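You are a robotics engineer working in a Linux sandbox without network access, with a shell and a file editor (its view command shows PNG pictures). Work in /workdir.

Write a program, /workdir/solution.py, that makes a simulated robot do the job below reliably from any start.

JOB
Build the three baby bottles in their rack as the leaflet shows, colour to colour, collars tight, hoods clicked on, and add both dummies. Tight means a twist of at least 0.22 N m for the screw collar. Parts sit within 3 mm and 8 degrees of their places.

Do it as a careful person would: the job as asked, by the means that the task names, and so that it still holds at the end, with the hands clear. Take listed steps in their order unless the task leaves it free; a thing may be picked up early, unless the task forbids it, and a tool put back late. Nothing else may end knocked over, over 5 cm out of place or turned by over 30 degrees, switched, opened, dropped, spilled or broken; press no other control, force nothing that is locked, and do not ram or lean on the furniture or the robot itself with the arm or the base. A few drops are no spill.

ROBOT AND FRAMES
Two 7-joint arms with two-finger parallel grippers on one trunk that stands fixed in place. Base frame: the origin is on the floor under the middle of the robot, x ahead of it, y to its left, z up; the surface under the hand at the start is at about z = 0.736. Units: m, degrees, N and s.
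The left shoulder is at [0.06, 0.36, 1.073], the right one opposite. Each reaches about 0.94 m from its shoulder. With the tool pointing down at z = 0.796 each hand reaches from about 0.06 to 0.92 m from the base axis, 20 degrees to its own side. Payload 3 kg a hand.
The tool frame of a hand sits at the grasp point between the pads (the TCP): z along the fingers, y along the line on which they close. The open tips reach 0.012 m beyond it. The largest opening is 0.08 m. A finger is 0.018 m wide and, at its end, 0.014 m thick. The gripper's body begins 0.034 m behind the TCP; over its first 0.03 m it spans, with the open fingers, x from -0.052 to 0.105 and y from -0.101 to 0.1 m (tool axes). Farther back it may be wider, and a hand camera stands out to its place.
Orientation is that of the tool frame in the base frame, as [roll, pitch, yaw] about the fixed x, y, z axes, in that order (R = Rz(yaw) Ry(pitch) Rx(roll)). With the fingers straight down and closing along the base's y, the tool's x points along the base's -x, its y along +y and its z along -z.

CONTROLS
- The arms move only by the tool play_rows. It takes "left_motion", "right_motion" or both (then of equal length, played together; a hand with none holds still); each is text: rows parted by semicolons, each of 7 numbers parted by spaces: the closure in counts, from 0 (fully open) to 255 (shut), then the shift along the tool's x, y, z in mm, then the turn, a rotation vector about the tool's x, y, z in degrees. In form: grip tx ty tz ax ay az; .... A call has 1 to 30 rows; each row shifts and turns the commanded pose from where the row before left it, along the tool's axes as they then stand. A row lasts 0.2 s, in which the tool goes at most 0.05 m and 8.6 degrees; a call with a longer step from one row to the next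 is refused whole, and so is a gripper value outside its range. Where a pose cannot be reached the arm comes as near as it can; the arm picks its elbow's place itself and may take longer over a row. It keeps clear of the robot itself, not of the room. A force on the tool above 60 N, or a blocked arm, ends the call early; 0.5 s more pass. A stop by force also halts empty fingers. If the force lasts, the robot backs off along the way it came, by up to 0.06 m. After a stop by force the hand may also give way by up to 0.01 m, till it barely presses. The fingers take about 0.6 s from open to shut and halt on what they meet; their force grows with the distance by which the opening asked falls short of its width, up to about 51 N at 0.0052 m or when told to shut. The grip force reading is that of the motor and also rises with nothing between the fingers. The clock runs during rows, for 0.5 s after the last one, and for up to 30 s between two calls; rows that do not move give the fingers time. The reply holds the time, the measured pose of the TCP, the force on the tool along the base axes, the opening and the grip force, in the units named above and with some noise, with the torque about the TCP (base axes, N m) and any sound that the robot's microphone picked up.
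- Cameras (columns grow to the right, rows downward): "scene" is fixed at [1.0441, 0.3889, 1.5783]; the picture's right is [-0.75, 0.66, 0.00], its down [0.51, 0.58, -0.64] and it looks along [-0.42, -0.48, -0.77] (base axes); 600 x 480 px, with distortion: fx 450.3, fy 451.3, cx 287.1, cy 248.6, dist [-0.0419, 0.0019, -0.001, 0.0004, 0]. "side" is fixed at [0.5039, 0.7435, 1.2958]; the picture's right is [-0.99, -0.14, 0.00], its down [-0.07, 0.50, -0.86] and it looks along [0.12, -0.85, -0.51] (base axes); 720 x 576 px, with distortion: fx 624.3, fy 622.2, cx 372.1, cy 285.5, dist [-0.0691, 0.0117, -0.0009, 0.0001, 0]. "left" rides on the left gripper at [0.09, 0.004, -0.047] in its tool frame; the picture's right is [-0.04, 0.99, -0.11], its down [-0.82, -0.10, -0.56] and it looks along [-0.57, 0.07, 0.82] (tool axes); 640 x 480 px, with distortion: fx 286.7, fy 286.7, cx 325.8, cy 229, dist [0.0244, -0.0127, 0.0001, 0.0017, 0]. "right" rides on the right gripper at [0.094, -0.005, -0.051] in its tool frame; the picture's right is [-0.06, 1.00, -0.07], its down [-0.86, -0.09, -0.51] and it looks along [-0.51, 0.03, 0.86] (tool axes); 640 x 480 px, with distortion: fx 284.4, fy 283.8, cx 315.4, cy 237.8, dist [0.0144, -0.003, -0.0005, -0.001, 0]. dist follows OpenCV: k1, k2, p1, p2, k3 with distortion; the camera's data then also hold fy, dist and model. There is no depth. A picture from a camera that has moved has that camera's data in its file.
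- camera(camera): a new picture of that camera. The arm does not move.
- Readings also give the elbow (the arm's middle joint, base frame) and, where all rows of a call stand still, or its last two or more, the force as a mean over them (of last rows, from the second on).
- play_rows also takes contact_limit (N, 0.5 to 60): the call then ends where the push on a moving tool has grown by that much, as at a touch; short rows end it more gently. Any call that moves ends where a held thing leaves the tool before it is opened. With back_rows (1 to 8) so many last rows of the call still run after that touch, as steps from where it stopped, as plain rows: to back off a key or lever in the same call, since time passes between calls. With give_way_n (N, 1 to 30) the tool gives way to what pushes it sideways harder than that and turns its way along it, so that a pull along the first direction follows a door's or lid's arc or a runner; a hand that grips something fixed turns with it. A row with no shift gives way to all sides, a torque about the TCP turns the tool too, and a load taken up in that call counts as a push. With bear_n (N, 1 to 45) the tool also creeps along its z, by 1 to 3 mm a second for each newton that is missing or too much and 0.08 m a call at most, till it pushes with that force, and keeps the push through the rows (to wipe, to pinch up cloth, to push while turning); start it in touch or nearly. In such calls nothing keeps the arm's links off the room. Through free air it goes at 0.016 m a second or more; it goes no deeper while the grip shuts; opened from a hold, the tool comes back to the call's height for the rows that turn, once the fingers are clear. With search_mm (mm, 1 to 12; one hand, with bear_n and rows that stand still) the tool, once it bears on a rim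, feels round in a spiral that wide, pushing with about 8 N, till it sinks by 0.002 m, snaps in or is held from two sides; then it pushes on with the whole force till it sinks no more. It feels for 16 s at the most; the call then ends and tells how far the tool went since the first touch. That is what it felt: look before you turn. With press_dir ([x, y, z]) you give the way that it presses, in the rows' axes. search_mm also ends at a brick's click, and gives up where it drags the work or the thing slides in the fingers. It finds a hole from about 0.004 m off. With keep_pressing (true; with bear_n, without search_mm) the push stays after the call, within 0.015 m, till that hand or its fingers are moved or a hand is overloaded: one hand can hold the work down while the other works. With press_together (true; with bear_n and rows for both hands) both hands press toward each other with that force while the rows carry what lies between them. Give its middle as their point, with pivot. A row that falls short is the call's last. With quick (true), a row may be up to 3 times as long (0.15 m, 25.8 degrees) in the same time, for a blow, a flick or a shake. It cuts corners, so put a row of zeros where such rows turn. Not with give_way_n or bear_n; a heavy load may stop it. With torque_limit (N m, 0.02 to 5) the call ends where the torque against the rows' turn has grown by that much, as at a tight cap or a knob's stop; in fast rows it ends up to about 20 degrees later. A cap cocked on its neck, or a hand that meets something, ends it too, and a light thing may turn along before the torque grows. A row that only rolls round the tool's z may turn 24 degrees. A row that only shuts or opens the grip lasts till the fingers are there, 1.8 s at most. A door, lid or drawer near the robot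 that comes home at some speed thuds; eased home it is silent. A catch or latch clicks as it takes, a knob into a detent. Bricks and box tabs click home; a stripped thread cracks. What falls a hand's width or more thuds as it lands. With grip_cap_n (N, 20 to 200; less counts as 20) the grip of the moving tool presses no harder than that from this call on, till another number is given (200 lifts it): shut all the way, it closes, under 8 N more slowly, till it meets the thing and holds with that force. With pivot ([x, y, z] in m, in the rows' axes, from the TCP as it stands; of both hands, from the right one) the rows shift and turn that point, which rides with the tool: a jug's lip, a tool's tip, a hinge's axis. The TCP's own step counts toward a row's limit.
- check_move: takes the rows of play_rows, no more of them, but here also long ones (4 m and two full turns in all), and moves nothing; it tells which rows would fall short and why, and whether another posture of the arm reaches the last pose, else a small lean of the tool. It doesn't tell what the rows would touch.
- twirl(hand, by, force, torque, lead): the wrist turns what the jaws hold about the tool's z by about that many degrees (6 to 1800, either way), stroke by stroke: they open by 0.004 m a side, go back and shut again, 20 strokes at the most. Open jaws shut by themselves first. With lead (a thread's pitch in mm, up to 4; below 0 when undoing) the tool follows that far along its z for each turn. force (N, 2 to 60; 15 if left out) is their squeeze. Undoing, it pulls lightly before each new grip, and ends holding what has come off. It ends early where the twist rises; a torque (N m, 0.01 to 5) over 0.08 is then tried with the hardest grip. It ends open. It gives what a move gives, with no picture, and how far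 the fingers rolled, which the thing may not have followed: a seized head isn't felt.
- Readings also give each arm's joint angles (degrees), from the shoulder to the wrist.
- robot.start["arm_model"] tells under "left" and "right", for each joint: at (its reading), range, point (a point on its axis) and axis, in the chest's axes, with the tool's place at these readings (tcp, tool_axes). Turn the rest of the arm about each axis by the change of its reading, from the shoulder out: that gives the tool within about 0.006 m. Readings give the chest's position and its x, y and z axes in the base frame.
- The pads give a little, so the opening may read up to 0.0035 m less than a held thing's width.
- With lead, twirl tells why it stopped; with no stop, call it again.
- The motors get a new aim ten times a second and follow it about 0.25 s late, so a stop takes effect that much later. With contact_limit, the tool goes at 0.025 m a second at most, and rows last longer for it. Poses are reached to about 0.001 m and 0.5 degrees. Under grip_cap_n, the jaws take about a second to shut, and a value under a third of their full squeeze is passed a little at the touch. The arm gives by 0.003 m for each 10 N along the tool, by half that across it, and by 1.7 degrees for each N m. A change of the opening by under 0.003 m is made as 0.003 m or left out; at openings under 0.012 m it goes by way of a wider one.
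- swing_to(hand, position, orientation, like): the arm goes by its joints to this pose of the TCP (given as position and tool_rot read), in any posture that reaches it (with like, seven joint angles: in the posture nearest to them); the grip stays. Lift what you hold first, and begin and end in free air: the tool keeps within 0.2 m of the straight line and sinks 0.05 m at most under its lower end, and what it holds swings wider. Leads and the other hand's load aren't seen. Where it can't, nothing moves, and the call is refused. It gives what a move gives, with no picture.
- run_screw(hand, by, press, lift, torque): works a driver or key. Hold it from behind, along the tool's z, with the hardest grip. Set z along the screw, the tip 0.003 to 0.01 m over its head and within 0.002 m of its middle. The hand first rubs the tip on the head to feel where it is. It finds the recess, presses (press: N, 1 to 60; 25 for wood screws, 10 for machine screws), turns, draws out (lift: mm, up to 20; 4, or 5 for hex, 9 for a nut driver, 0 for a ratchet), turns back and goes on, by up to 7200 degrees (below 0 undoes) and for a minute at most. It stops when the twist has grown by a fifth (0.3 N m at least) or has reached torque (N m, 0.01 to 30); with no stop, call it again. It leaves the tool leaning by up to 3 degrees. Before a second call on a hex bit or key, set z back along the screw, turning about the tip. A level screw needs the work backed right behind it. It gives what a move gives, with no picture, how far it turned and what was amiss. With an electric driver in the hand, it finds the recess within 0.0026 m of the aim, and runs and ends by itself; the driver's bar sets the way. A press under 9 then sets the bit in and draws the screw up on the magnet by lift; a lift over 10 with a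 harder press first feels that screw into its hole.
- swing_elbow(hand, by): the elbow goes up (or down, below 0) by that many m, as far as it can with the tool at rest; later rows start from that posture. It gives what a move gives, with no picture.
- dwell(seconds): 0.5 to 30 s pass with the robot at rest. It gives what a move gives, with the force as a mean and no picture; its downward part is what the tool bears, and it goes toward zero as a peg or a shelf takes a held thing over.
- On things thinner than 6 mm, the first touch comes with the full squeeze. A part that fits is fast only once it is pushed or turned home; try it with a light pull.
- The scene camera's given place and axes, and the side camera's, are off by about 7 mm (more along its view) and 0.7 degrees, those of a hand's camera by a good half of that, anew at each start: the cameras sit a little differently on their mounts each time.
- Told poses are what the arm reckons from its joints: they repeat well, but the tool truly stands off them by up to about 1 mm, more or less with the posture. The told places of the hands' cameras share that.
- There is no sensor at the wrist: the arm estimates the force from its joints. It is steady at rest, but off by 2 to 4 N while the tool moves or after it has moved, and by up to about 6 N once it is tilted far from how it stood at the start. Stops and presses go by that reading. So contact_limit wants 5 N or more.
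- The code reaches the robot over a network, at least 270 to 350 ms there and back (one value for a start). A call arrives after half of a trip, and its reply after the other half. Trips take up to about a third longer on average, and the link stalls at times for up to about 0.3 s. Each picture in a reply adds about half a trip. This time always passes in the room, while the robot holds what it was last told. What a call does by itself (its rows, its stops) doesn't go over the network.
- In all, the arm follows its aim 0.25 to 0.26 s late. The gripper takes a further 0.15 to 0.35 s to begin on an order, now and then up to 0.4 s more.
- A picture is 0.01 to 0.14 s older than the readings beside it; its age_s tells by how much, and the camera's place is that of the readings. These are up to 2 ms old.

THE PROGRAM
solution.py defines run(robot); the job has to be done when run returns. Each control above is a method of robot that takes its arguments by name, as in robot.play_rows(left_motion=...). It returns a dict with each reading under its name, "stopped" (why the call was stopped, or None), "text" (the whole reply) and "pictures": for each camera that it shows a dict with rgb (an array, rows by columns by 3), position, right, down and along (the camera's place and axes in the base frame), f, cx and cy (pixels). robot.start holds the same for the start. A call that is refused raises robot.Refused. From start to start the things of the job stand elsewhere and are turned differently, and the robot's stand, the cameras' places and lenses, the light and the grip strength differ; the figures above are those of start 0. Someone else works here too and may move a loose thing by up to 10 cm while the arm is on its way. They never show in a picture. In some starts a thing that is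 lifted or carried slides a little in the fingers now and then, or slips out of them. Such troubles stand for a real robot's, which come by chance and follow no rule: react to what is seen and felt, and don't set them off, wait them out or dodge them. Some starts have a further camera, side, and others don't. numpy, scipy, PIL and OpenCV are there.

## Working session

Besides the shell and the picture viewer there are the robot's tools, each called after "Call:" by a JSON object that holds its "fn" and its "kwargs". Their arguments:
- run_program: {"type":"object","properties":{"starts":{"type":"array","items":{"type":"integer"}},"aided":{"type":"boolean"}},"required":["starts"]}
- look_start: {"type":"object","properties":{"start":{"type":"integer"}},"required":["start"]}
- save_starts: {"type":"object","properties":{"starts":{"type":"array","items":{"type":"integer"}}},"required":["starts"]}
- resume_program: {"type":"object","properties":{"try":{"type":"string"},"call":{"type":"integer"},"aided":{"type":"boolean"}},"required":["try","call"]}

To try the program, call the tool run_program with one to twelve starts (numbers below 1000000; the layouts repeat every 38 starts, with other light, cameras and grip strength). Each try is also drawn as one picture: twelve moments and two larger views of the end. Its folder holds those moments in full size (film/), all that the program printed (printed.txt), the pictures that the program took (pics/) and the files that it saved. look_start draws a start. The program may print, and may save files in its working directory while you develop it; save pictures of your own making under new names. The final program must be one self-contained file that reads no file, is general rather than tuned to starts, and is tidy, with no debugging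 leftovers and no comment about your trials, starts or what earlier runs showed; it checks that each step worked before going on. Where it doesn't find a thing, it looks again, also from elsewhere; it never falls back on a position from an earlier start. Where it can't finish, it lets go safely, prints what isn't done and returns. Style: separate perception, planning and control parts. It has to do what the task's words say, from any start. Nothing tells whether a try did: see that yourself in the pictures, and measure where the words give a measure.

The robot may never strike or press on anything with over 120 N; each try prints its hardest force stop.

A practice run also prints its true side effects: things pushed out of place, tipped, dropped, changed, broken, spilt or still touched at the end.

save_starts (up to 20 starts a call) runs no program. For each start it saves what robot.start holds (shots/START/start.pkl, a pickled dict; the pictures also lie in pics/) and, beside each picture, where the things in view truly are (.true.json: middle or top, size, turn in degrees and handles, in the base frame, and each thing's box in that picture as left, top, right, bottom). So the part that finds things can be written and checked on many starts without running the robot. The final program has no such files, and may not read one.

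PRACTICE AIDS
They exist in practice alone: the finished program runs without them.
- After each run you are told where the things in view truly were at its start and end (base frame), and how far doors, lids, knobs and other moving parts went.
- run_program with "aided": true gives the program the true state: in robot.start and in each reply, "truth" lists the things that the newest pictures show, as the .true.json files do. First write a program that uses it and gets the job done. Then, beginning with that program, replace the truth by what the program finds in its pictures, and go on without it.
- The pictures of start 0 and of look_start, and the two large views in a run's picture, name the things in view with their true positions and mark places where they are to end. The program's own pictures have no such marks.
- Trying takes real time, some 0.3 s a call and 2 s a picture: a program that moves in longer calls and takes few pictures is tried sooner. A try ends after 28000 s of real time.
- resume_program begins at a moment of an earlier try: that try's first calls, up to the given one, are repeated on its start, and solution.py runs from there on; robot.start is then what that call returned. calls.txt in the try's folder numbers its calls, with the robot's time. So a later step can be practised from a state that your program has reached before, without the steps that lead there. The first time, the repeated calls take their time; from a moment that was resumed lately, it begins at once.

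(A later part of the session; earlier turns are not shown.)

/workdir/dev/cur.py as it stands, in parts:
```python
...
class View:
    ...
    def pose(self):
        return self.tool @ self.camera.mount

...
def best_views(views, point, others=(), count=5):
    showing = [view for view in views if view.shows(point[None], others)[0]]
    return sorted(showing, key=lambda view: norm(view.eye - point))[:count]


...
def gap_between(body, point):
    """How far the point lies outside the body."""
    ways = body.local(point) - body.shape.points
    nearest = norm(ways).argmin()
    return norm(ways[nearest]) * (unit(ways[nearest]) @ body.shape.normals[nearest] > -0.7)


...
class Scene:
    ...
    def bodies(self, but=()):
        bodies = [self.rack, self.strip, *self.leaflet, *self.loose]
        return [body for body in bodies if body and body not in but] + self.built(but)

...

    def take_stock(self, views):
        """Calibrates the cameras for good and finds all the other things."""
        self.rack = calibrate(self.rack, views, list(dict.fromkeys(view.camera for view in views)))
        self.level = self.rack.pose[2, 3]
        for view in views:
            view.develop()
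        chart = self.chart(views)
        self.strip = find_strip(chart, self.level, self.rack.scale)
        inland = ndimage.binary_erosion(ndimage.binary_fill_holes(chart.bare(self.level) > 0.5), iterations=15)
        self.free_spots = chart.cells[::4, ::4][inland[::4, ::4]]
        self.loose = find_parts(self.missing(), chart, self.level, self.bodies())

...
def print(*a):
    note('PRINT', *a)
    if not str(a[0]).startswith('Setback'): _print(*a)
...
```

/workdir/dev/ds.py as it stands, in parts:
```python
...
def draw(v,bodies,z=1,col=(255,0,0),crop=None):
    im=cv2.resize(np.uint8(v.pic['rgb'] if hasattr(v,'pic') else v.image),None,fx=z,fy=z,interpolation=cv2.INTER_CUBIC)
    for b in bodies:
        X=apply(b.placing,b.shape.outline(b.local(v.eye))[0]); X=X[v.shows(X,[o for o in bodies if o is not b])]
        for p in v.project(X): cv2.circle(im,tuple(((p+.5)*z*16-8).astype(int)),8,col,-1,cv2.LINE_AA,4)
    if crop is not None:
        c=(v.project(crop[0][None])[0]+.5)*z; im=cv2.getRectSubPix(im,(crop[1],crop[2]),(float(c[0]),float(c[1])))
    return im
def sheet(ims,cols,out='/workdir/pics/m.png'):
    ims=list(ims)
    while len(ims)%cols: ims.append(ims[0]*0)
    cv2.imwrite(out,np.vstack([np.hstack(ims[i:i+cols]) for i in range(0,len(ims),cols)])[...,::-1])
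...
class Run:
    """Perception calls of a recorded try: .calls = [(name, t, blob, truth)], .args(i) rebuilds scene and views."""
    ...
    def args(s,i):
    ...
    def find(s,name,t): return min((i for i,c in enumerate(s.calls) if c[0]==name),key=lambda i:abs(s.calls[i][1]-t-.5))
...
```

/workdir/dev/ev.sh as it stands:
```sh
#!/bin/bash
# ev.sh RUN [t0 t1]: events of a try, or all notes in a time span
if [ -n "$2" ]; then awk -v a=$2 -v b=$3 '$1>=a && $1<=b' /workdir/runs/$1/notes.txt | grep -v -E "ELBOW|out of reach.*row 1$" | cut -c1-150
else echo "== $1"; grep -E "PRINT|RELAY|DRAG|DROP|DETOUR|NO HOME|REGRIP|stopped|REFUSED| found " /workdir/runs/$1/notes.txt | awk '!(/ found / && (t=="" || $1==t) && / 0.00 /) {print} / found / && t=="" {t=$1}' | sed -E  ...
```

```bash
cd /workdir/dev; export OMP_NUM_THREADS=1 OPENBLAS_NUM_THREADS=1; ./ev.sh 024_start5 346 410; cat > a1.py <<'E'
from ds import *
r=Run('024_start6'); i=r.find('take_stock',90); (sc,views),k=r.args(i); sc=r.args(i+1)[0][0]; ims=[]
for p in ([884,-242,768.],[795,-240,768.]):
    p=np.array(p); V=best_views(views,p,sc.leaflet); print(len(V),[gap_between(l,p) for l in sc.leaflet],[l.pose[:3,3] for l in sc.leaflet],sc.leaflet[0].scale)
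    for v in best_views(views,p)[:4]: ims.append(draw(v,sc.bodies(),1,crop=(p,400,400)))
sheet(ims,4)
E
python3 a1.py
```

```text
 355  track vent [0.1 0.7 0.1] 75.3 0.48
 362  grip 11.2 11.9 [1.1 0.0 1.5]
 370  held vent [0.1 0.5 0.2] [0.0 -0.2] 0.48 true[-0.1 0.2 0.9] t1
 370  rack [-0.7 -1.3 0.4 -0.1] 0.36 
 370  aim bottle [-0.1 0.5 0.1] 0.00 0.23 true[-0.1 -0.1 -0.6] t0
 374  held vent [0.0 0.0 0.0] [-0.0 -0.1] 0.50 true[-0.1 -0.0 0.8] t1
 374  rack [0.1 -0.3 0.5 0.0] 0.37 
 374  aim bottle [-1.2 0.5 0.9] 0.48 0.49 true[1.5 -0.0 -1.1] t0
 389  down [-0.8 0.0 4.5] [0.9 1.0 0.2] 10.9 
 391  held vent [-7.7 -0.7 3.1] [14.3 0.9] 0.39 true[1.2 -0.7 0.3] t16
 391  rack [-0.4 0.2 0.1 0.1] 0.37 
 391  aim bottle [0.4 0.5 -0.3] 0.00 0.29 true[-0.4 0.2 0.4] t0
 395  held vent [0.0 0.3 -0.0] [-0.0 -0.1] 0.46 true[0.7 0.0 0.4] t0
 395  rack [0.1 0.0 0.3 0.0] 0.49 
 395  aim bottle [-1.0 0.4 0.4] 0.59 0.60 true[1.2 0.3 -0.0] t0
 404  down [0.1 -0.5 -0.4] [0.7 1.0 3.5] 10.9 
 407  rack [0.1 0.1 -0.0 0.0] 0.49 
 407  sight vent [0.1 0.2 0.3] 0.48 0.43 true[-0.4 -0.6 -1.2] t0
 407  covers vent 0.48 0.03
 407 the vent at the yellow ring right 109.6 lean 60
0 [np.float64(17.01350583579431), np.float64(209.84299207169943)] [array([ 863.56, -181.9 ,  740.51]), array([1146.38, -252.64,  740.51])] 1.0180028292033663
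5 [np.float64(58.66226352229294), np.float64(285.24376465774225)] [array([ 863.56, -181.9 ,  740.51]), array([1146.38, -252.64,  740.51])] 1.0180028292033663
```

View /workdir/pics/m.png

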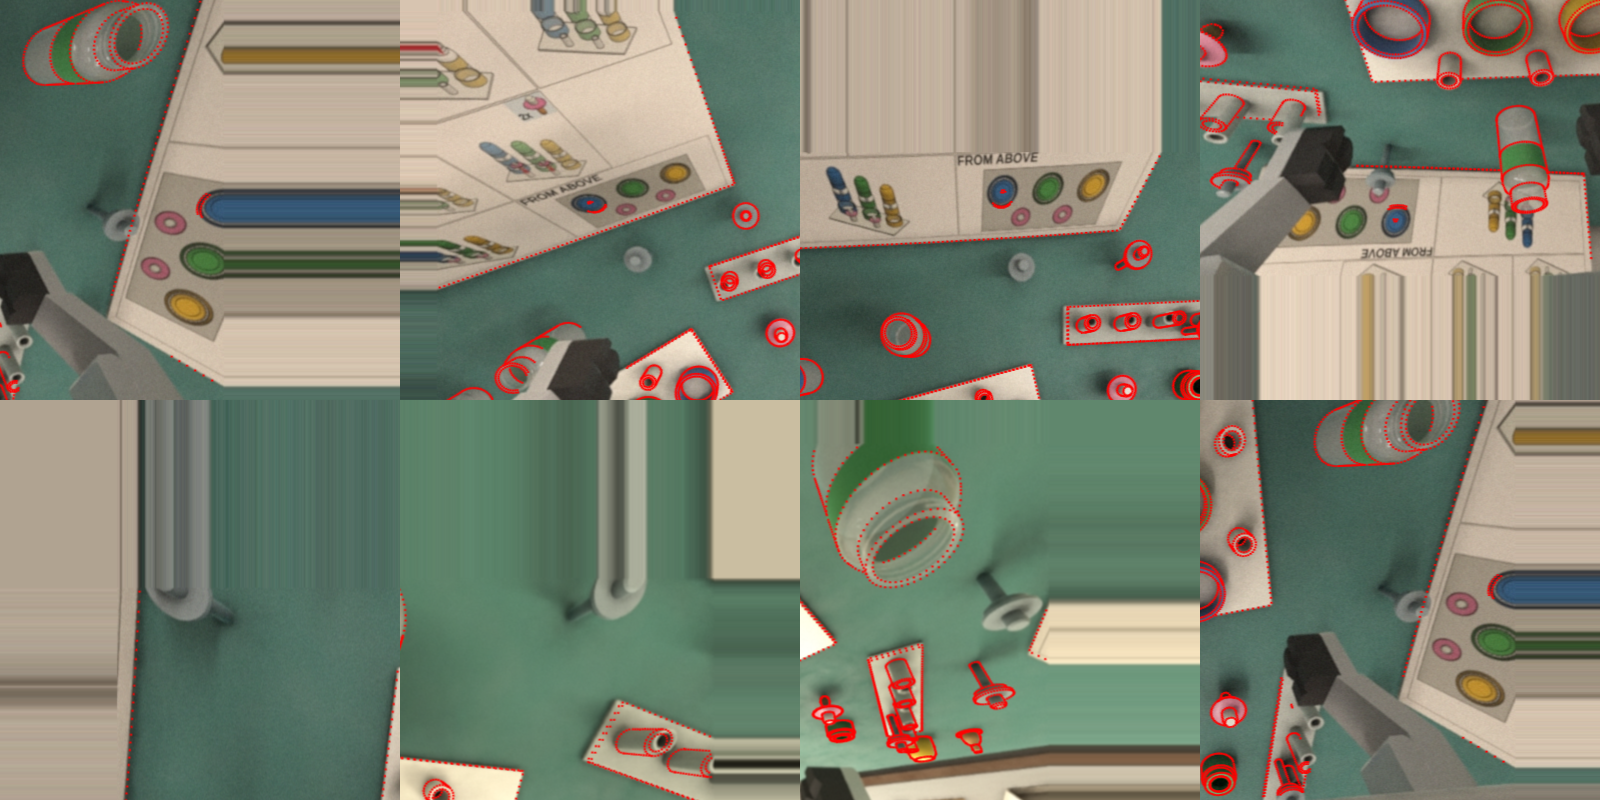

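```bash
cd /workdir; ls; wc -l src/*
```

```text
dev
pics
runs
shots
solution.py
src
start0
   80 src/p0_head.py
  226 src/p1a_shapes.py
  329 src/p1b_view.py
  328 src/p1c_find.py
   83 src/p2a_arm.py
  340 src/p2b_plan.py
  181 src/p3_hand.py
  340 src/p4_job.py
 1907 total
```

```bash
cd /workdir; cat src/p2b_plan.py
```

```text
def line(start, end, stride, swing):
    """Poses along the straight way to the end, at most that far apart."""
    step = step_between(start, end)
    count = int(max(norm(step[:3]) / stride, norm(step[3:]) / swing)) + 1
    return start @ motion(np.outer(np.arange(1, count + 1) / count, step))


def thinned(poses):
    """As few of the poses as full-length rows allow."""
    kept = [poses[0]]
    for pose, following in zip(poses[1:], poses[2:]):
        step = step_between(kept[-1], following)
        if norm(step[:3]) > 47 or norm(step[3:]) > 8.2:
            kept.append(pose)
    return kept + [poses[-1]]


def lowered_onto(held, tool, target):
    """The tool pose that brings the held part to the target, with the least turn."""
    axis, wanted = held.pose[:3, 2], target.pose[:3, 2]
    righting = rotation(unit(np.cross(axis, wanted)) * np.degrees(np.arccos(np.clip(axis @ wanted, -1, 1))))
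    return frame(target.pose[:3, 3], righting) @ frame(-held.pose[:3, 3]) @ tool


def spun(pose, point, angles):
    """The pose turned round the vertical through the point."""
    return frame(point) @ turn("z", angles) @ frame(-point) @ pose


def lean_cost(lean):
    return abs(lean) / 6 + lean ** 2 / 200 if abs(lean) < 66 else np.inf


@dataclass(eq=False)
class Grip:
    """A tool pose in a part's frame."""
    pose: np.ndarray
    lean: float
    width: float


def top_grip(place, scale, lean):
    tips, width = scale * np.array(place)
    height = tips + 12 * abs(np.cos(np.radians(lean))) + 9 * abs(np.sin(np.radians(lean)))
    return Grip(shift(z=height) @ DOWN @ turn("y", lean), lean, width)


def top_grips(part):
    return [top_grip(TOP_GRIPS[part.kind], part.scale, lean)
            for size in (0, 5, 10, 15, *range(20, 93, 8)) for lean in {size, -size}]


def side_grips(part):
    return [Grip(shift(z=height) @ DOWN @ turn("y", lean) @ shift(z=-4), lean, width)
            for height, width in part.scale * np.array(SIDE_GRIPS[part.kind])
            for size in range(60, 181, 10) for lean in (size, -size)]


def finger_tips(lean):
    """The tool pose at which the shut finger tips bear on the origin."""
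    return DOWN @ turn("y", lean) @ shift(7 * np.sign(lean), 0, -12)


@dataclass
class Approach:
    """How the hand comes down to a body."""
    cost: float = np.inf
    body: Body = None
    pose: np.ndarray = None
    opening: float = 80


@dataclass
class Transfer:
    cost: float
    hand: object
    grip: Grip
    pick: Approach
    place: Approach


class Planner:
    SPINS = np.arange(0, 360, 10)

    def __init__(self, scene, hands):
        self.scene, self.hands = scene, hands

    def obstacles(self, hand, but=(), parked=True):
        """Points on everything that the hand has to keep off, the other arm included."""
        other = next(other for other in self.hands if other is not hand)
        pose = self.home(other) if parked else other.pose
        forearm = other.arm.forearm(other.arm.solve(pose[None])[0] if parked else other.joints[None])[0]
        points = np.vstack([self.scene.walls, *[body.points for body in self.scene.bodies(but)],
                            *[apply(pose, block.creases[:, 0]) for block in hand_blocks(80)],
                            apply(forearm, FOREARM.skin[::5, :3])])
        points = points[np.argsort(-points[:, 2])]
        return points[np.unique(points // 6, axis=0, return_index=True)[1]]

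    def clearance(self, arm, poses, joints, blocks, obstacles, floor):
        """How far, up to 30, the blocks on the tool and the forearm stay from the obstacles and the floor."""
        rooms = []
        for frames, block in [(poses, block) for block in blocks] + [(arm.forearm(joints), FOREARM)]:
            corners = apply(frames, block.corners)
            near = ((obstacles > corners.min((0, 1)) - 30) & (obstacles < corners.max((0, 1)) + 30)).all(1)
            room = block.distance(apply(np.linalg.inv(frames), obstacles[near])).min(1, initial=30)
            rooms.append((room, corners[..., 2].min(1) - floor))
        rooms = np.array(rooms)
        rooms[:2] *= [[3], [12]]  # the finger tips may come that many times closer
        return rooms.min((0, 1))

    def costs(self, hand, poses, gap, rise, obstacles, slack=0):
        """How awkward it is to come down to each pose from that far above; infinite if it can't be done."""
        joints, spare = hand.arm.solve(np.concatenate([poses, shift(z=rise) @ poses]))
        joints, spare = joints[:len(poses)], spare.reshape(2, -1).min(0)
        costs, able = np.full(len(poses), np.inf), spare > -6 - slack
        if able.any():
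            room = self.clearance(hand.arm, poses[able], joints[able], hand_blocks(gap), obstacles, self.scene.level)
            costs[able] = (np.where(room > 3.5 - slack, 250 / room.clip(1, 25) - 10, np.inf)
                           + np.interp(spare[able], (-6, 0, 5, 15), (80, 20, 6, 0))
                           + abs(joints[able, 6] + 30) / 40 + abs(joints[able, 4]) / 15)
        return costs

    def approach(self, hand, body, grip, obstacles, free_to_turn=False):
        """The best way to come down to the body with that grip."""
        if tilt_of(body.pose) < 1:
            heading = np.degrees(np.arctan2(*self.scene.rack.pose[1::-1, 0]))
            places = spun(body.pose, body.centre, heading + self.SPINS)
        elif free_to_turn:
            places = spun(body.pose @ turn("z", 180 * (grip.lean > 0)), body.centre, self.SPINS)
        else:
            places = body.pose @ turn("z", self.SPINS)
            places = places[abs(places[:, 2, 1]) < 0.35]
        best, poses, points = Approach(), places @ grip.pose, apply(np.linalg.inv(body.pose @ grip.pose), body.points)
        if all(block.distance(points).min() > 3 for block in hand_blocks(0)[4:]):
            for extra, play in ((0, 16), (4, 9)):
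                if best.cost > extra + 8:
                    costs = extra + self.costs(hand, poses, grip.width + play, HOVER, obstacles) + 30 * abs(poses[:, 2, 1])
                    if costs.min() < best.cost:
                        index = costs.argmin()
                        best = Approach(costs[index], replace(body, pose=places[index]), poses[index], grip.width + play)
        return best

    def access(self, body):
        """How awkward it is for the better hand to get at an upright body."""
        best, obstacles = np.inf, cache(lambda hand: self.obstacles(hand, but=[body]))
        for grip, hand in itertools.product(top_grips(body), self.hands):
            if lean_cost(grip.lean) < best - 8:
                best = min(best, lean_cost(grip.lean) + self.approach(hand, body, grip, obstacles(hand)).cost)
        return best

    def transfer(self, parts, grips, targets, support=()):
        """The best way to take one of the parts to one of the targets (cost, body), or None."""
        obstacles = cache(lambda hand, body: self.obstacles(hand, but=[body, *support, *parts[:len(parts) == 1]]))
        approach = cache(lambda hand, body, grip: self.approach(hand, body, grip, obstacles(hand, body), body not in parts))
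        options = [(price + 3 * hand.parked + sum(lean_cost(abs(grip.lean) - tilt_of(body.pose)) for body in (part, target)),
                    hand, grip, part, target)
                   for hand, grip, part, (price, target) in itertools.product(self.hands, grips, parts, targets)]
        best, bound = None, np.inf
        for cost, hand, grip, part, target in sorted(options, key=lambda option: option[0]):
            for body in (part, target):
                if cost < bound:
                    cost += approach(hand, body, grip).cost
            if cost < bound:
                best, bound = Transfer(cost, hand, grip, approach(hand, part, grip), approach(hand, target, grip)), cost - 3
        return best

    def to_seat(self, parts, step):
        seat = self.scene.seat(step)
        return self.transfer(parts, top_grips(seat), [(0, seat)], step.below[-1:])

    def delivery(self, hand, target, support=()):
        """The tool pose, as near as may be to the present one, that brings the hand's load to the target, or None."""
        angles = self.SPINS - 180
        poses = spun(lowered_onto(hand.load.moved(hand.pose), hand.pose, target), target.centre, angles)
        costs = self.costs(hand, poses, hand.gap + 9, 40, self.obstacles(hand, but=support), slack=2)
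        costs += abs(angles) / 5 + 30 * (angles != 0)
        return poses[costs.argmin()] if costs.min() < np.inf else None

    def refuge(self, hand, origin):
        """Where the hand's load can be set down: where it came from, else upright or as it hangs on a free spot."""
        held = hand.load.moved(hand.pose)
        places = self.free_places(held, 8)
        places += [self.tilted(place, tilt_of(held.pose)) for place in places]
        for place in [origin] * bool(tilt_of(origin.pose) < 1) + places + [origin]:
            pose = self.delivery(hand, place)
            if pose is not None:
                return Approach(0, place, pose, hand.width + 14)
        raise Setback("there is no place to set the part down")

    def tilted(self, standing, tilt):
        return resting(centred(standing, tilt, 0, standing.centre), self.scene.level)

    def free_places(self, part, count):
        """The part standing on free spots of the table, as near as may be to both arms."""
        spots, places = self.scene.free_spots, []
        taken = np.vstack([body.points[::3, :2] for body in self.scene.bodies(but=[part])])
        room = np.array([norm(taken - spot).min() for spot in spots])
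        merit = 2 * np.minimum(room, 120) - np.max([norm(spots - hand.arm.shoulder[:2]) for hand in self.hands], 0)
        for spot in spots[room > 55][np.argsort(-merit[room > 55])]:
            if len(places) < count and all(norm(spot - place.centre[:2]) > 70 for place in places):
                places.append(Body(part.kind, shift(*spot, self.scene.level), part.scale, part.colour))
        return places

    def to_table(self, parts, step):
        """The best way to set one of the parts down, if possible upright, where it is easy to take to its seat."""
        later, targets = Planner(self.scene.foreseen(step), self.hands), []
        for standing in self.free_places(parts[0], 4):
            onward = later.to_seat([standing], later.scene.steps[self.scene.steps.index(step)])
            if onward:
                targets += [(onward.cost + price, self.tilted(standing, tilt)) for tilt, price in RELEASE_TILTS[step.kind].items()]
        return self.transfer(parts, top_grips(parts[0]) + side_grips(parts[0]), targets)

    def drag(self, part):
        """The hand, and the first and last tool pose, for dragging the part into the open by the shut finger tips."""
        points, options = part.points, []
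        top = points[points[:, 2] > points[:, 2].max() - 2.5].mean(0)
        around = np.vstack([body.points for body in self.scene.bodies(but=[part])])
        around = around[(around[:, 2] > points[:, 2].min() + 4) & (around[:, 2] < top[2])]
        for heading in range(0, 360, 15):
            into_way = np.linalg.inv(frame(part.centre) @ turn("z", heading))
            way, sides, ahead = revolve(DRAG, 0, np.radians(heading)), apply(into_way, points)[:, 1], apply(into_way, around)
            aside = ahead[(ahead[:, 0] > 3) & (ahead[:, 0] < DRAG + 20), 1]
            squeeze = np.minimum(aside - sides.min(), sides.max() - aside).max(initial=0)
            room = norm((around - part.centre - way)[:, :2]).min(initial=80)
            astray = norm(self.scene.free_spots - (part.centre + way)[:2]).min() + abs(part.centre[0] + way[0] - 550) / 5
            options.append((8 * squeeze - room + astray, way))
        best, bound = None, np.inf
        for (price, way), hand in itertools.product(sorted(options, key=lambda option: option[0])[:5], self.hands):
            obstacles = self.obstacles(hand, but=[part])
            for lean in (0, 15, -15, 30, -30, 45, -45, 60, -60):
                if price + lean_cost(lean) < bound:
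                    poses = frame(top) @ turn("z", self.SPINS) @ finger_tips(lean)
                    costs = price + lean_cost(lean) + np.max([self.costs(hand, frame(share * way) @ poses, 0, HOVER, obstacles)
                                                              for share in (0, 0.33, 0.67, 1)], 0) / 3
                    if costs.min() < bound:
                        best, bound = (hand, poses[costs.argmin()], frame(way) @ poses[costs.argmin()]), costs.min()
        if not best:
            raise Setback("no hand gets at the part")
        return best

    def hemmed_in(self, step):
        """The loose parts for this step that the hands won't get at once the steps before it are done."""
        later = Planner(self.scene.foreseen(step), self.hands)
        return [part for part in self.scene.parts_for(step) if norm(part.centre - self.scene.rack.centre) < 260
                and tilt_of(part.pose) < 1 and later.access(part) > 45]

    def rack_shift(self):
        """A short slide of the rack, or none, that lets the hands get at both posts beside the finished bottles."""
        def awkwardness(offset):
            later = Planner(self.scene.foreseen(self.scene.steps[-2], offset), self.hands)
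            return sum(min(later.access(later.scene.seat(step)), 200) for step in self.scene.steps[-2:])

        rack, options = self.scene.rack, [(awkwardness(np.zeros(3)), np.zeros(3))]
        if options[0][0] > 110:
            around = np.vstack([body.points for body in (self.scene.strip, *self.scene.leaflet, *self.scene.loose)])
            for offset in revolve(42, 0, np.radians(np.arange(120, 241, 20))):
                in_the_way = rack.shape.solids[0].distance(rack.local(around - offset)).min() < 4
                options.append((awkwardness(offset) + 30 + 60 * in_the_way, offset))
        note("shift", *[cost for cost, _ in options])  # dev
        return min(options, key=lambda option: option[0])[1]

    def stroke(self, place, grip_at, gap, but=()):
        """The hand and the longest clockwise run of tool poses, grip_at(lean) each, round an upright place."""
        options = []
        for lean, hand in itertools.product((0, -10, 10, -20, 20, -30, 30), self.hands):
            if lean and options and min(option[0] for option in options) < abs(lean):
                break
            poses = place @ turn("z", -self.SPINS) @ grip_at(lean)
            costs = self.costs(hand, poses, gap, 45, self.obstacles(hand, but))
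            for first in range(36):
                run = list(itertools.takewhile(lambda index: costs[index] < 45, (first + np.arange(25)) % 36))
                if len(run) > 4:
                    cost = abs(lean) + 250 / len(run) - 10 + costs[run].mean() + 3 * hand.parked
                    options.append((cost, hand, poses[run]))
        if not options:
            raise Setback("no hand gets at it")
        return min(options, key=lambda option: option[0])[1:]

    def route(self, hand, goal, gap):
        """Tool poses that lead up, across and down to the goal without touching anything, or None."""
        arm, obstacles = hand.arm, self.obstacles(hand, parked=False)
        blocks = hand_blocks(max(gap, hand.gap)) + [Block((-9, 9), (-gap / 2, gap / 2), (-34, 12))]
        if hand.load:
            blocks.append(Block(*zip(hand.load.points.min(0), hand.load.points.max(0))))
        floor = self.scene.level + (115 if any(not step.placed for step in self.scene.steps[:3]) else 65)

        def climbs(pose):
            options = []
            for rise in (0, 30, 60, 100, 150, 210, 280):
                top = arm.drawn_in(shift(z=rise) @ pose) if rise else pose
                poses = np.concatenate([[pose], line(pose, top, 15, 4)])
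                joints = arm.solve(poses)[0]
                room = self.clearance(arm, poses, joints, blocks, obstacles, self.scene.level)
                if room.min() > min(room[0] - 3, 10):
                    options.append((rise, top, joints[-1]))
            return options

        best = (0, None)
        for up, down in sorted(itertools.product(climbs(hand.pose), climbs(goal)), key=lambda pair: pair[0][0] + pair[1][0]):
            poses, joints = arm.sweep(up[2], down[2])
            room = self.clearance(arm, poses, joints, blocks, obstacles, floor).min()
            if room > best[0]:
                best = (room, [up[1]] * bool(up[0]) + thinned(poses)[1:-1] + [down[1]] * bool(down[0]) + [goal])
            if room > 16:
                break
        return best[1] if best[0] > 4 else None

    def home(self, hand):
        """Where the hand waits while the other one works."""
        outward = np.clip(hand.sign * self.scene.middle - 60, 0, 180) / 5.5
        return frame(hand.arm.shoulder) @ turn("z", hand.sign * outward) @ shift(370, 0, 150) @ DOWN

    def survey(self, hand, nudge):
        """Tool poses from which the hand's camera overlooks its half of the table, from above the leaflet."""
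        poses = []
        for x, y, yaw, lean in ((450, 90, 0, 20), (460, 360, 20, 20), (620, 330, 95, 30), (770, 360, 150, 32), (720, 110, 165, 32)):
            attitude = turn("z", -hand.sign * yaw) @ DOWN @ turn("y", lean)
            eye = np.array([x + nudge, self.scene.middle + 30 + hand.sign * (y + nudge), self.scene.level + 420])
            poses.append(hand.arm.drawn_in(frame(eye - (attitude @ hand.camera.mount)[:3, 3]) @ attitude))
        return [pose for pose, spare in zip(poses, hand.arm.solve(np.array(poses))[1]) if spare > -8]

    def viewpoints(self, hand, target, count, turning=360):
        """Tool poses, unlike each other and well above all parts, from which the camera sees the target."""
        yaw, lean, distance, aside = combinations(range(0, 360, 20), (-20, 0, 20), (260, 330, 400), (0, -0.25))
        attitudes = turn("z", yaw) @ DOWN @ turn("y", lean)
        cameras = attitudes @ hand.camera.mount
        sights = cameras[:, :3, 2] + aside[:, None] * cameras[:, :3, 1]
        poses = frame(target - distance[:, None] * sights - cameras[:, :3, 3]) @ attitudes
        joints, spare = hand.arm.solve(poses)
        room = self.clearance(hand.arm, poses, joints, hand_blocks(80), self.obstacles(hand), self.scene.level + 130)
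        able = np.flatnonzero((spare > 5) & (room > 25) & (abs(joints[:, 6] - hand.joints[6]) < turning))
        if not len(able):
            return []
        traits, chosen = (poses[:, :3, :3] * [1, 1, 3]).reshape(-1, 9), [able[distance[able].argmin()]]
        while len(chosen) < min(count, len(able)):
            chosen.append(able[np.argmax(norm(traits[able, None] - traits[chosen]).min(1) / distance[able])])
        chosen.sort(key=lambda index: joints[index, 6], reverse=bool(hand.joints[6] > joints[chosen, 6].mean()))
        return list(poses[chosen])
```

```bash
cd /workdir; cat src/p4_job.py
```

```text
# ----------------------------------------------------------------------------------------------
# The job
# ----------------------------------------------------------------------------------------------

class Job:
    def __init__(self, robot):
        self.hands = [Hand(robot, "left"), Hand(robot, "right")]
        self.scene = Scene(np.mean([hand.pose[1, 3] for hand in self.hands]))
        self.planner = Planner(self.scene, self.hands)
        self.origin = None  # where the part in the hand came from
        self.nudges = itertools.cycle((0, -60, 50))

    def move(self, hand, goal, gap=None):
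        """Takes a free way to the goal; tells whether the arm got there."""
        if abs(hand.joints[2]) > 28:
            hand.raise_elbow()
        route = self.planner.route(hand, goal, hand.gap if gap is None else gap)
        if not route:
            return False
        if gap is not None:
            hand.set_opening(gap)
        hand.parked = False
        if not (hand.follow(route) or hand.fell_short):
            hand.check_load()
        if abs(hand.joints[2]) > 35:
            hand.raise_elbow()
        return hand.off(goal) < 12

    def park(self, hand):
        for _ in range(3):
            hand.parked = hand.parked or self.move(hand, self.planner.home(hand))
            if hand.parked:
                return
            note(" NO HOME", hand.joints)  # dev
            hand.rise(40)
        raise Setback("the arm finds no way back")

    def travel(self, hand, goal, gap=None):
        """Brings the hand to the goal, if need be by way of its waiting place; the other hand makes room."""
        self.park(next(other for other in self.hands if other is not hand))
        if self.move(hand, goal, gap):
            return
        note(" DETOUR", hand.off(goal), hand.joints)  # dev
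        self.park(hand)
        if abs(hand.joints[2]) > 15:
            hand.untangle()
        if not self.move(hand, goal, gap):
            hand.arm.missed.append(goal)
            raise Setback("the arm does not get there")

    def views_from(self, hand, poses):
        self.park(next(other for other in self.hands if other is not hand))
        return [hand.look() for pose in poses if self.move(hand, pose, 80) or hand.off(pose) < 80]

    def survey(self, nudge):
        return [view for hand in sorted(self.hands, key=lambda hand: hand.parked)
                for view in self.views_from(hand, self.planner.survey(hand, nudge))]

    def look_at(self, point):
        hand = min(self.hands, key=lambda hand: abs(norm(point - hand.arm.shoulder) - 600) + 100 * hand.parked)
        return self.views_from(hand, self.planner.viewpoints(hand, point, 3, turning=130))

    def get_bearings(self):
        views = []
        for _ in range(3):
            views = views[-10:] + self.survey(next(self.nudges))
            if self.scene.find_rack(views):
                break
        else:
            raise Setback("the rack is nowhere to be seen")
        for hand in sorted(self.hands, key=lambda hand: hand.parked):
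            views += self.views_from(hand, self.planner.viewpoints(hand, self.scene.rack.centre, 5))
        self.scene.take_stock(views)

    def come_down(self, hand, pose, height):
        hand.reach(shift(z=height) @ pose, within=1.3)
        if hand.feel_down(pose) > 3.5:
            raise Setback("something is in the fingers' way")
        hand.reach(pose)

    def pick(self, plan):
        hand = plan.hand
        self.travel(hand, shift(z=HOVER) @ plan.pick.pose, plan.pick.opening)
        part = self.scene.track(min(self.scene.loose, key=lambda part: norm(part.centre - plan.pick.body.centre)), [hand.look()])
        if not part:
            raise Setback("the part is not where it was")
        pick = lowered_onto(plan.pick.body, plan.pick.pose, part)
        self.come_down(hand, pick, min(HOVER, part.points[:, 2].max() - pick[2, 3] + 22))
        hand.close(22)
        note(" grip", hand.gap, plan.grip.width, hand.force)  # dev
        if not SOFT.get(part.kind, 1) * plan.grip.width - 6 < hand.gap < plan.grip.width + 3.5:
            raise Setback("the fingers missed the part")
        self.scene.loose.remove(part)
        load = np.linalg.inv(hand.pose) @ pick @ np.linalg.inv(plan.grip.pose)
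        hand.load, hand.width, self.origin = replace(part, pose=shift(y=-load[1, 3]) @ load), plan.grip.width, part
        hand.rise(HOVER)

    def regard_load(self, hand):
        view = hand.look()
        hand.load.squash = np.clip((hand.gap + 0.5) / hand.width, SOFT.get(hand.load.kind, 1), 1)
        held = self.scene.held(hand.load.moved(view.tool), view)
        if held:
            hand.load = held.moved(np.linalg.inv(view.tool))
        else:
            hand.check_load()
        return view, held

    def hover(self, hand, pose):
        if abs(step_between(hand.pose, pose)[3:]).max() > 8:
            self.travel(hand, shift(z=20) @ pose)
        hand.reach(pose, within=0.7)

    def line_up(self, hand, step, height):
        """Brings the held part that high over its seat by sight; returns the tool pose that seats it."""
        for _ in range(4):
            view, held = self.regard_load(hand)
            if not held:
                raise Setback("the part has shifted in the fingers")
            seat = self.scene.aim(step, view, [held])
            if not seat:
                raise Setback("the rack is not where it was")
            place = self.planner.delivery(hand, seat, step.below[-1:])
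            if place is None:
                raise Setback("the part has shifted too far in the fingers")
            was_there = hand.off(shift(z=height) @ place) < 4
            self.hover(hand, shift(z=height) @ place)
            if was_there:
                break
        return place

    def insert(self, plan, step):
        hand, height = plan.hand, ENTRIES[step.kind] * self.scene.rack.scale + 12
        self.travel(hand, hand.arm.drawn_in(shift(z=height + 20) @ plan.place.pose, least=-6))
        for nudge in ((0, 0), (0, 0), (1.3, 0), (-1.3, 0), (0, 1.2), (0, -1.2), (2.6, 0), (-2.6, 0)):
            place = self.line_up(hand, step, height) @ shift(*nudge)
            short = hand.feel_down(shift(z=-1.5) @ place) - 1.5
            note(" down", hand.pose[:3, 3] - place[:3, 3], hand.force, hand.gap, hand.heard)  # dev
            if short < (8 if step.kind == "hood" else 3.5):
                break
            hand.reach(shift(z=height + 20) @ place, within=2)
        else:
            raise Setback("the part does not go in")
        hand.open(plan.place.opening)
        hand.rise(50)
        views = [hand.look()]
        self.scene.track_rack(views)
        step.placed = self.scene.is_seated(step, self.scene.sighting(step, views))
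        if not step.placed:
            raise Setback("the part does not sit right")

    def set_down(self, hand, approach):
        """Puts the hand's load on the table."""
        self.travel(hand, shift(z=HOVER) @ approach.pose)
        self.regard_load(hand)
        place = self.planner.delivery(hand, approach.body)
        if place is None:
            place = approach.pose
        self.hover(hand, shift(z=25) @ place)
        hand.feel_down(shift(z=-2) @ place)
        note(" set down", hand.pose[:3, 3] - place[:3, 3], hand.force)  # dev
        self.scene.loose.append(levelled(replace(hand.load.moved(hand.pose), squash=1)))
        hand.open(approach.opening)
        hand.rise(HOVER)
        if not self.scene.track(self.scene.loose[-1], [hand.look()]):
            self.scene.update(self.look_at(approach.body.centre))

    def drag_out(self, part):
        hand, first, last = self.planner.drag(part)
        note("DRAG", part.name, hand.side, first[:3, 3], last[:3, 3] - first[:3, 3], 180 - tilt_of(first))  # dev
        self.travel(hand, shift(z=HOVER) @ first, 0)
        if not self.scene.track(part, [hand.look()]):
            raise Setback("the part is not where it was")
        hand.reach(shift(z=12) @ first, within=2)
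        hand.follow([shift(z=-10) @ first], stride=2, contact_limit=7)
        note(" touch", hand.pose[:3, 3] - first[:3, 3], hand.force)  # dev
        hand.follow([shift(z=hand.pose[2, 3] - last[2, 3] - 2.5) @ last], stride=3, contact_limit=25)
        note(" dragged", hand.pose[:3, 3] - last[:3, 3], hand.force)  # dev
        hand.rise(HOVER)
        self.scene.update(self.look_at(last[:3, 3]))

    def relay(self, parts, step):
        """Moves one of the parts to a spot, and if it can onto its feet, from which it can be put in."""
        if plan := self.planner.to_table(parts, step):
            note("RELAY", step.kind, plan.hand.side, plan.cost, plan.grip.lean, plan.place.body.centre, tilt_of(plan.place.body.pose))  # dev
            self.pick(plan)
            self.set_down(plan.hand, plan.place)
        else:
            self.drag_out(parts[0])

    def tighten(self, step):
        collar = self.scene.seat(step)
        thread, opening = (THREAD_START - SEAT_HEIGHTS["collar"]) * collar.scale, 2 * collar.size + 5
        hand, poses = self.planner.stroke(shift(z=-thread) @ collar.pose, lambda lean: top_grip(COLLAR_TOP, collar.scale, lean).pose,
                                          opening, [step, *step.below])
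        self.travel(hand, shift(z=45) @ poses[0], opening)
        view = hand.look()
        seat, seen = self.scene.aim(step, view), self.scene.sighting(step, [view])
        if not (seat and self.scene.is_seated(step, seen)):
            raise Setback("the collar is not where it was")
        poses = frame(seat.centre - collar.centre) @ poses
        wrench = Wrench(hand, poses, seat, np.clip(thread + seen.centre[2] - seat.centre[2], 0, thread + 1))
        self.come_down(hand, shift(z=wrench.height) @ poses[0], 12)
        along_rack = self.scene.rack.pose[:3, 0] * (-1 if step.spot[0] > 0 else 1)
        for angle, harder, enough in ((700, False, 0.32), (0, True, 0.27), (240, True, 0.24)):
            wrench.run_down(angle)
            if wrench.twist(along_rack, harder) > enough:
                break
        else:
            raise Setback("the collar does not get tight")
        hand.rise(40)

    def click(self, step):
        hood = self.scene.seat(step)

        def has_clicked():
            return any("snap" in hand.heard for hand in self.hands)

        hand, poses = self.planner.stroke(frame(hood.at(hood.shape.height)), finger_tips, 0, [step, *step.below])
        press = min(poses, key=hand.off)
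        self.travel(hand, shift(z=30) @ press, 0)
        hand.reach(shift(z=12) @ press)
        hand.feel_down(press)
        for force in (20, 33, 45):
            hand.bear(force, np.zeros((6, 6)))
            note(" press", hand.pose[:3, 3] - press[:3, 3], hand.force, hand.heard)  # dev
            if has_clicked():
                break
        else:
            hand.follow([shift(z=-6) @ hand.pose], stride=1)
        hand.follow([shift(z=45) @ hand.pose], stride=12)
        hand.set_opening(60)
        hand.reach(shift(z=35) @ press, within=3)
        if not has_clicked():
            raise Setback("the hood does not click")

    def make_room_at_posts(self):
        """Slides the empty rack a little, if the posts would be out of reach behind the finished bottles."""
        offset, ring = self.planner.rack_shift(), self.scene.seat(self.scene.steps[1])
        if offset.any():
            opening = RING[1] * ring.scale + 12
            hand, poses = self.planner.stroke(ring.pose, lambda lean: top_grip(RING, ring.scale, lean).pose, opening)
            pose = poses[len(poses) // 2]
            self.travel(hand, shift(z=45) @ pose, opening)
            seat = self.scene.aim(self.scene.steps[1], hand.look())
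            if not seat:
                raise Setback("the rack is not where it was")
            self.come_down(hand, frame(seat.centre - ring.centre) @ pose, 25)
            hand.close(200)
            before = hand.pose
            hand.follow([frame(offset) @ hand.pose], stride=3, contact_limit=20)
            self.scene.rack = self.scene.rack.moved(shift(*(hand.pose - before)[:2, 3]))
            hand.open(opening)
            hand.rise(50)
            self.scene.update(self.look_at(self.scene.rack.centre))

    def clear_rack_sides(self):
        """Moves the parts away that the bottles would hem in."""
        for step in self.scene.steps[:2:-1]:
            for part in self.planner.hemmed_in(step):
                self.carefully(f"the {part.name}", self.relay, [part], step)

    def do(self, step):
        if not (step.placed or self.scene.parts_for(step)):
            self.scene.update(self.survey(next(self.nudges)) + self.look_at(self.scene.rack.centre))
        if not step.placed:
            parts = self.scene.parts_for(step)
            if not parts:
                raise Setback("the part is nowhere to be seen")
            plan = self.planner.to_seat(parts, step)
            if not plan:
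                self.relay(parts, step)
                return
            note(step.label, plan.hand.side, plan.cost, "lean", plan.grip.lean)  # dev
            for hand in self.hands:
                hand.heard = ""
            self.pick(plan)
            self.insert(plan, step)
        if step.kind == "collar":
            self.tighten(step)
        if step.kind == "hood":
            self.click(step)
        step.done = True

    def recover(self):
        """Frees the working hand without dropping anything, and looks at what is around it."""
        hand = min(self.hands, key=lambda hand: (not hand.load, hand.parked))
        spot = np.append(hand.pose[:2, 3], self.scene.level + 30)
        hand.check_load()
        if not hand.load:
            hand.open(hand.gap + 12 * (hand.closure == 255))
        if hand.pose[2, 3] < self.scene.level + 240:
            hand.rise(50)
        if hand.load:
            self.set_down(hand, self.planner.refuge(hand, self.origin))
        self.scene.update(self.look_at(spot))

    def carefully(self, label, action, *arguments):
        for action, arguments in [(action, arguments)] + 4 * [(self.recover, ())]:
            try:
                return action(*arguments)
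            except Setback as setback:
                print(f"Setback with {label}: {setback}.")
        raise Setback("the hands can't be freed for another try")

    def work(self):
        self.get_bearings()
        self.carefully("the rack", self.make_room_at_posts)
        self.clear_rack_sides()
        for tries in (6, 3, 2):
            for step in self.scene.steps:
                for _ in range(tries):
                    if not step.done and all(lower.done for lower in step.below):
                        self.carefully(step.label, self.do, step)
            self.scene.update(self.look_at(self.scene.rack.centre))
            if all(step.done for step in self.scene.steps):
                break

    def withdraw(self, hand):
        """Sets down what the hand may still hold and takes it out of the way."""
        if hand.load:
            hand.feel_down(shift(z=self.scene.level - hand.load.moved(hand.pose).points[:, 2].min()) @ hand.pose)
        if hand.closure == 255:
            hand.open(hand.gap + 14)
            hand.rise(HOVER)
        self.park(hand)

    def run(self):
        for action in [self.work] + [partial(self.withdraw, hand) for hand in self.hands]:
            try:
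                action()
            except Setback as setback:
                print(f"Giving up: {setback}.")
        undone = [step.label for step in self.scene.steps if not step.done]
        print("Not done: " + "; ".join(undone) + "." if undone else "All three bottles are built and both dummies are in.")


def run(robot):
    Job(robot).run()
```

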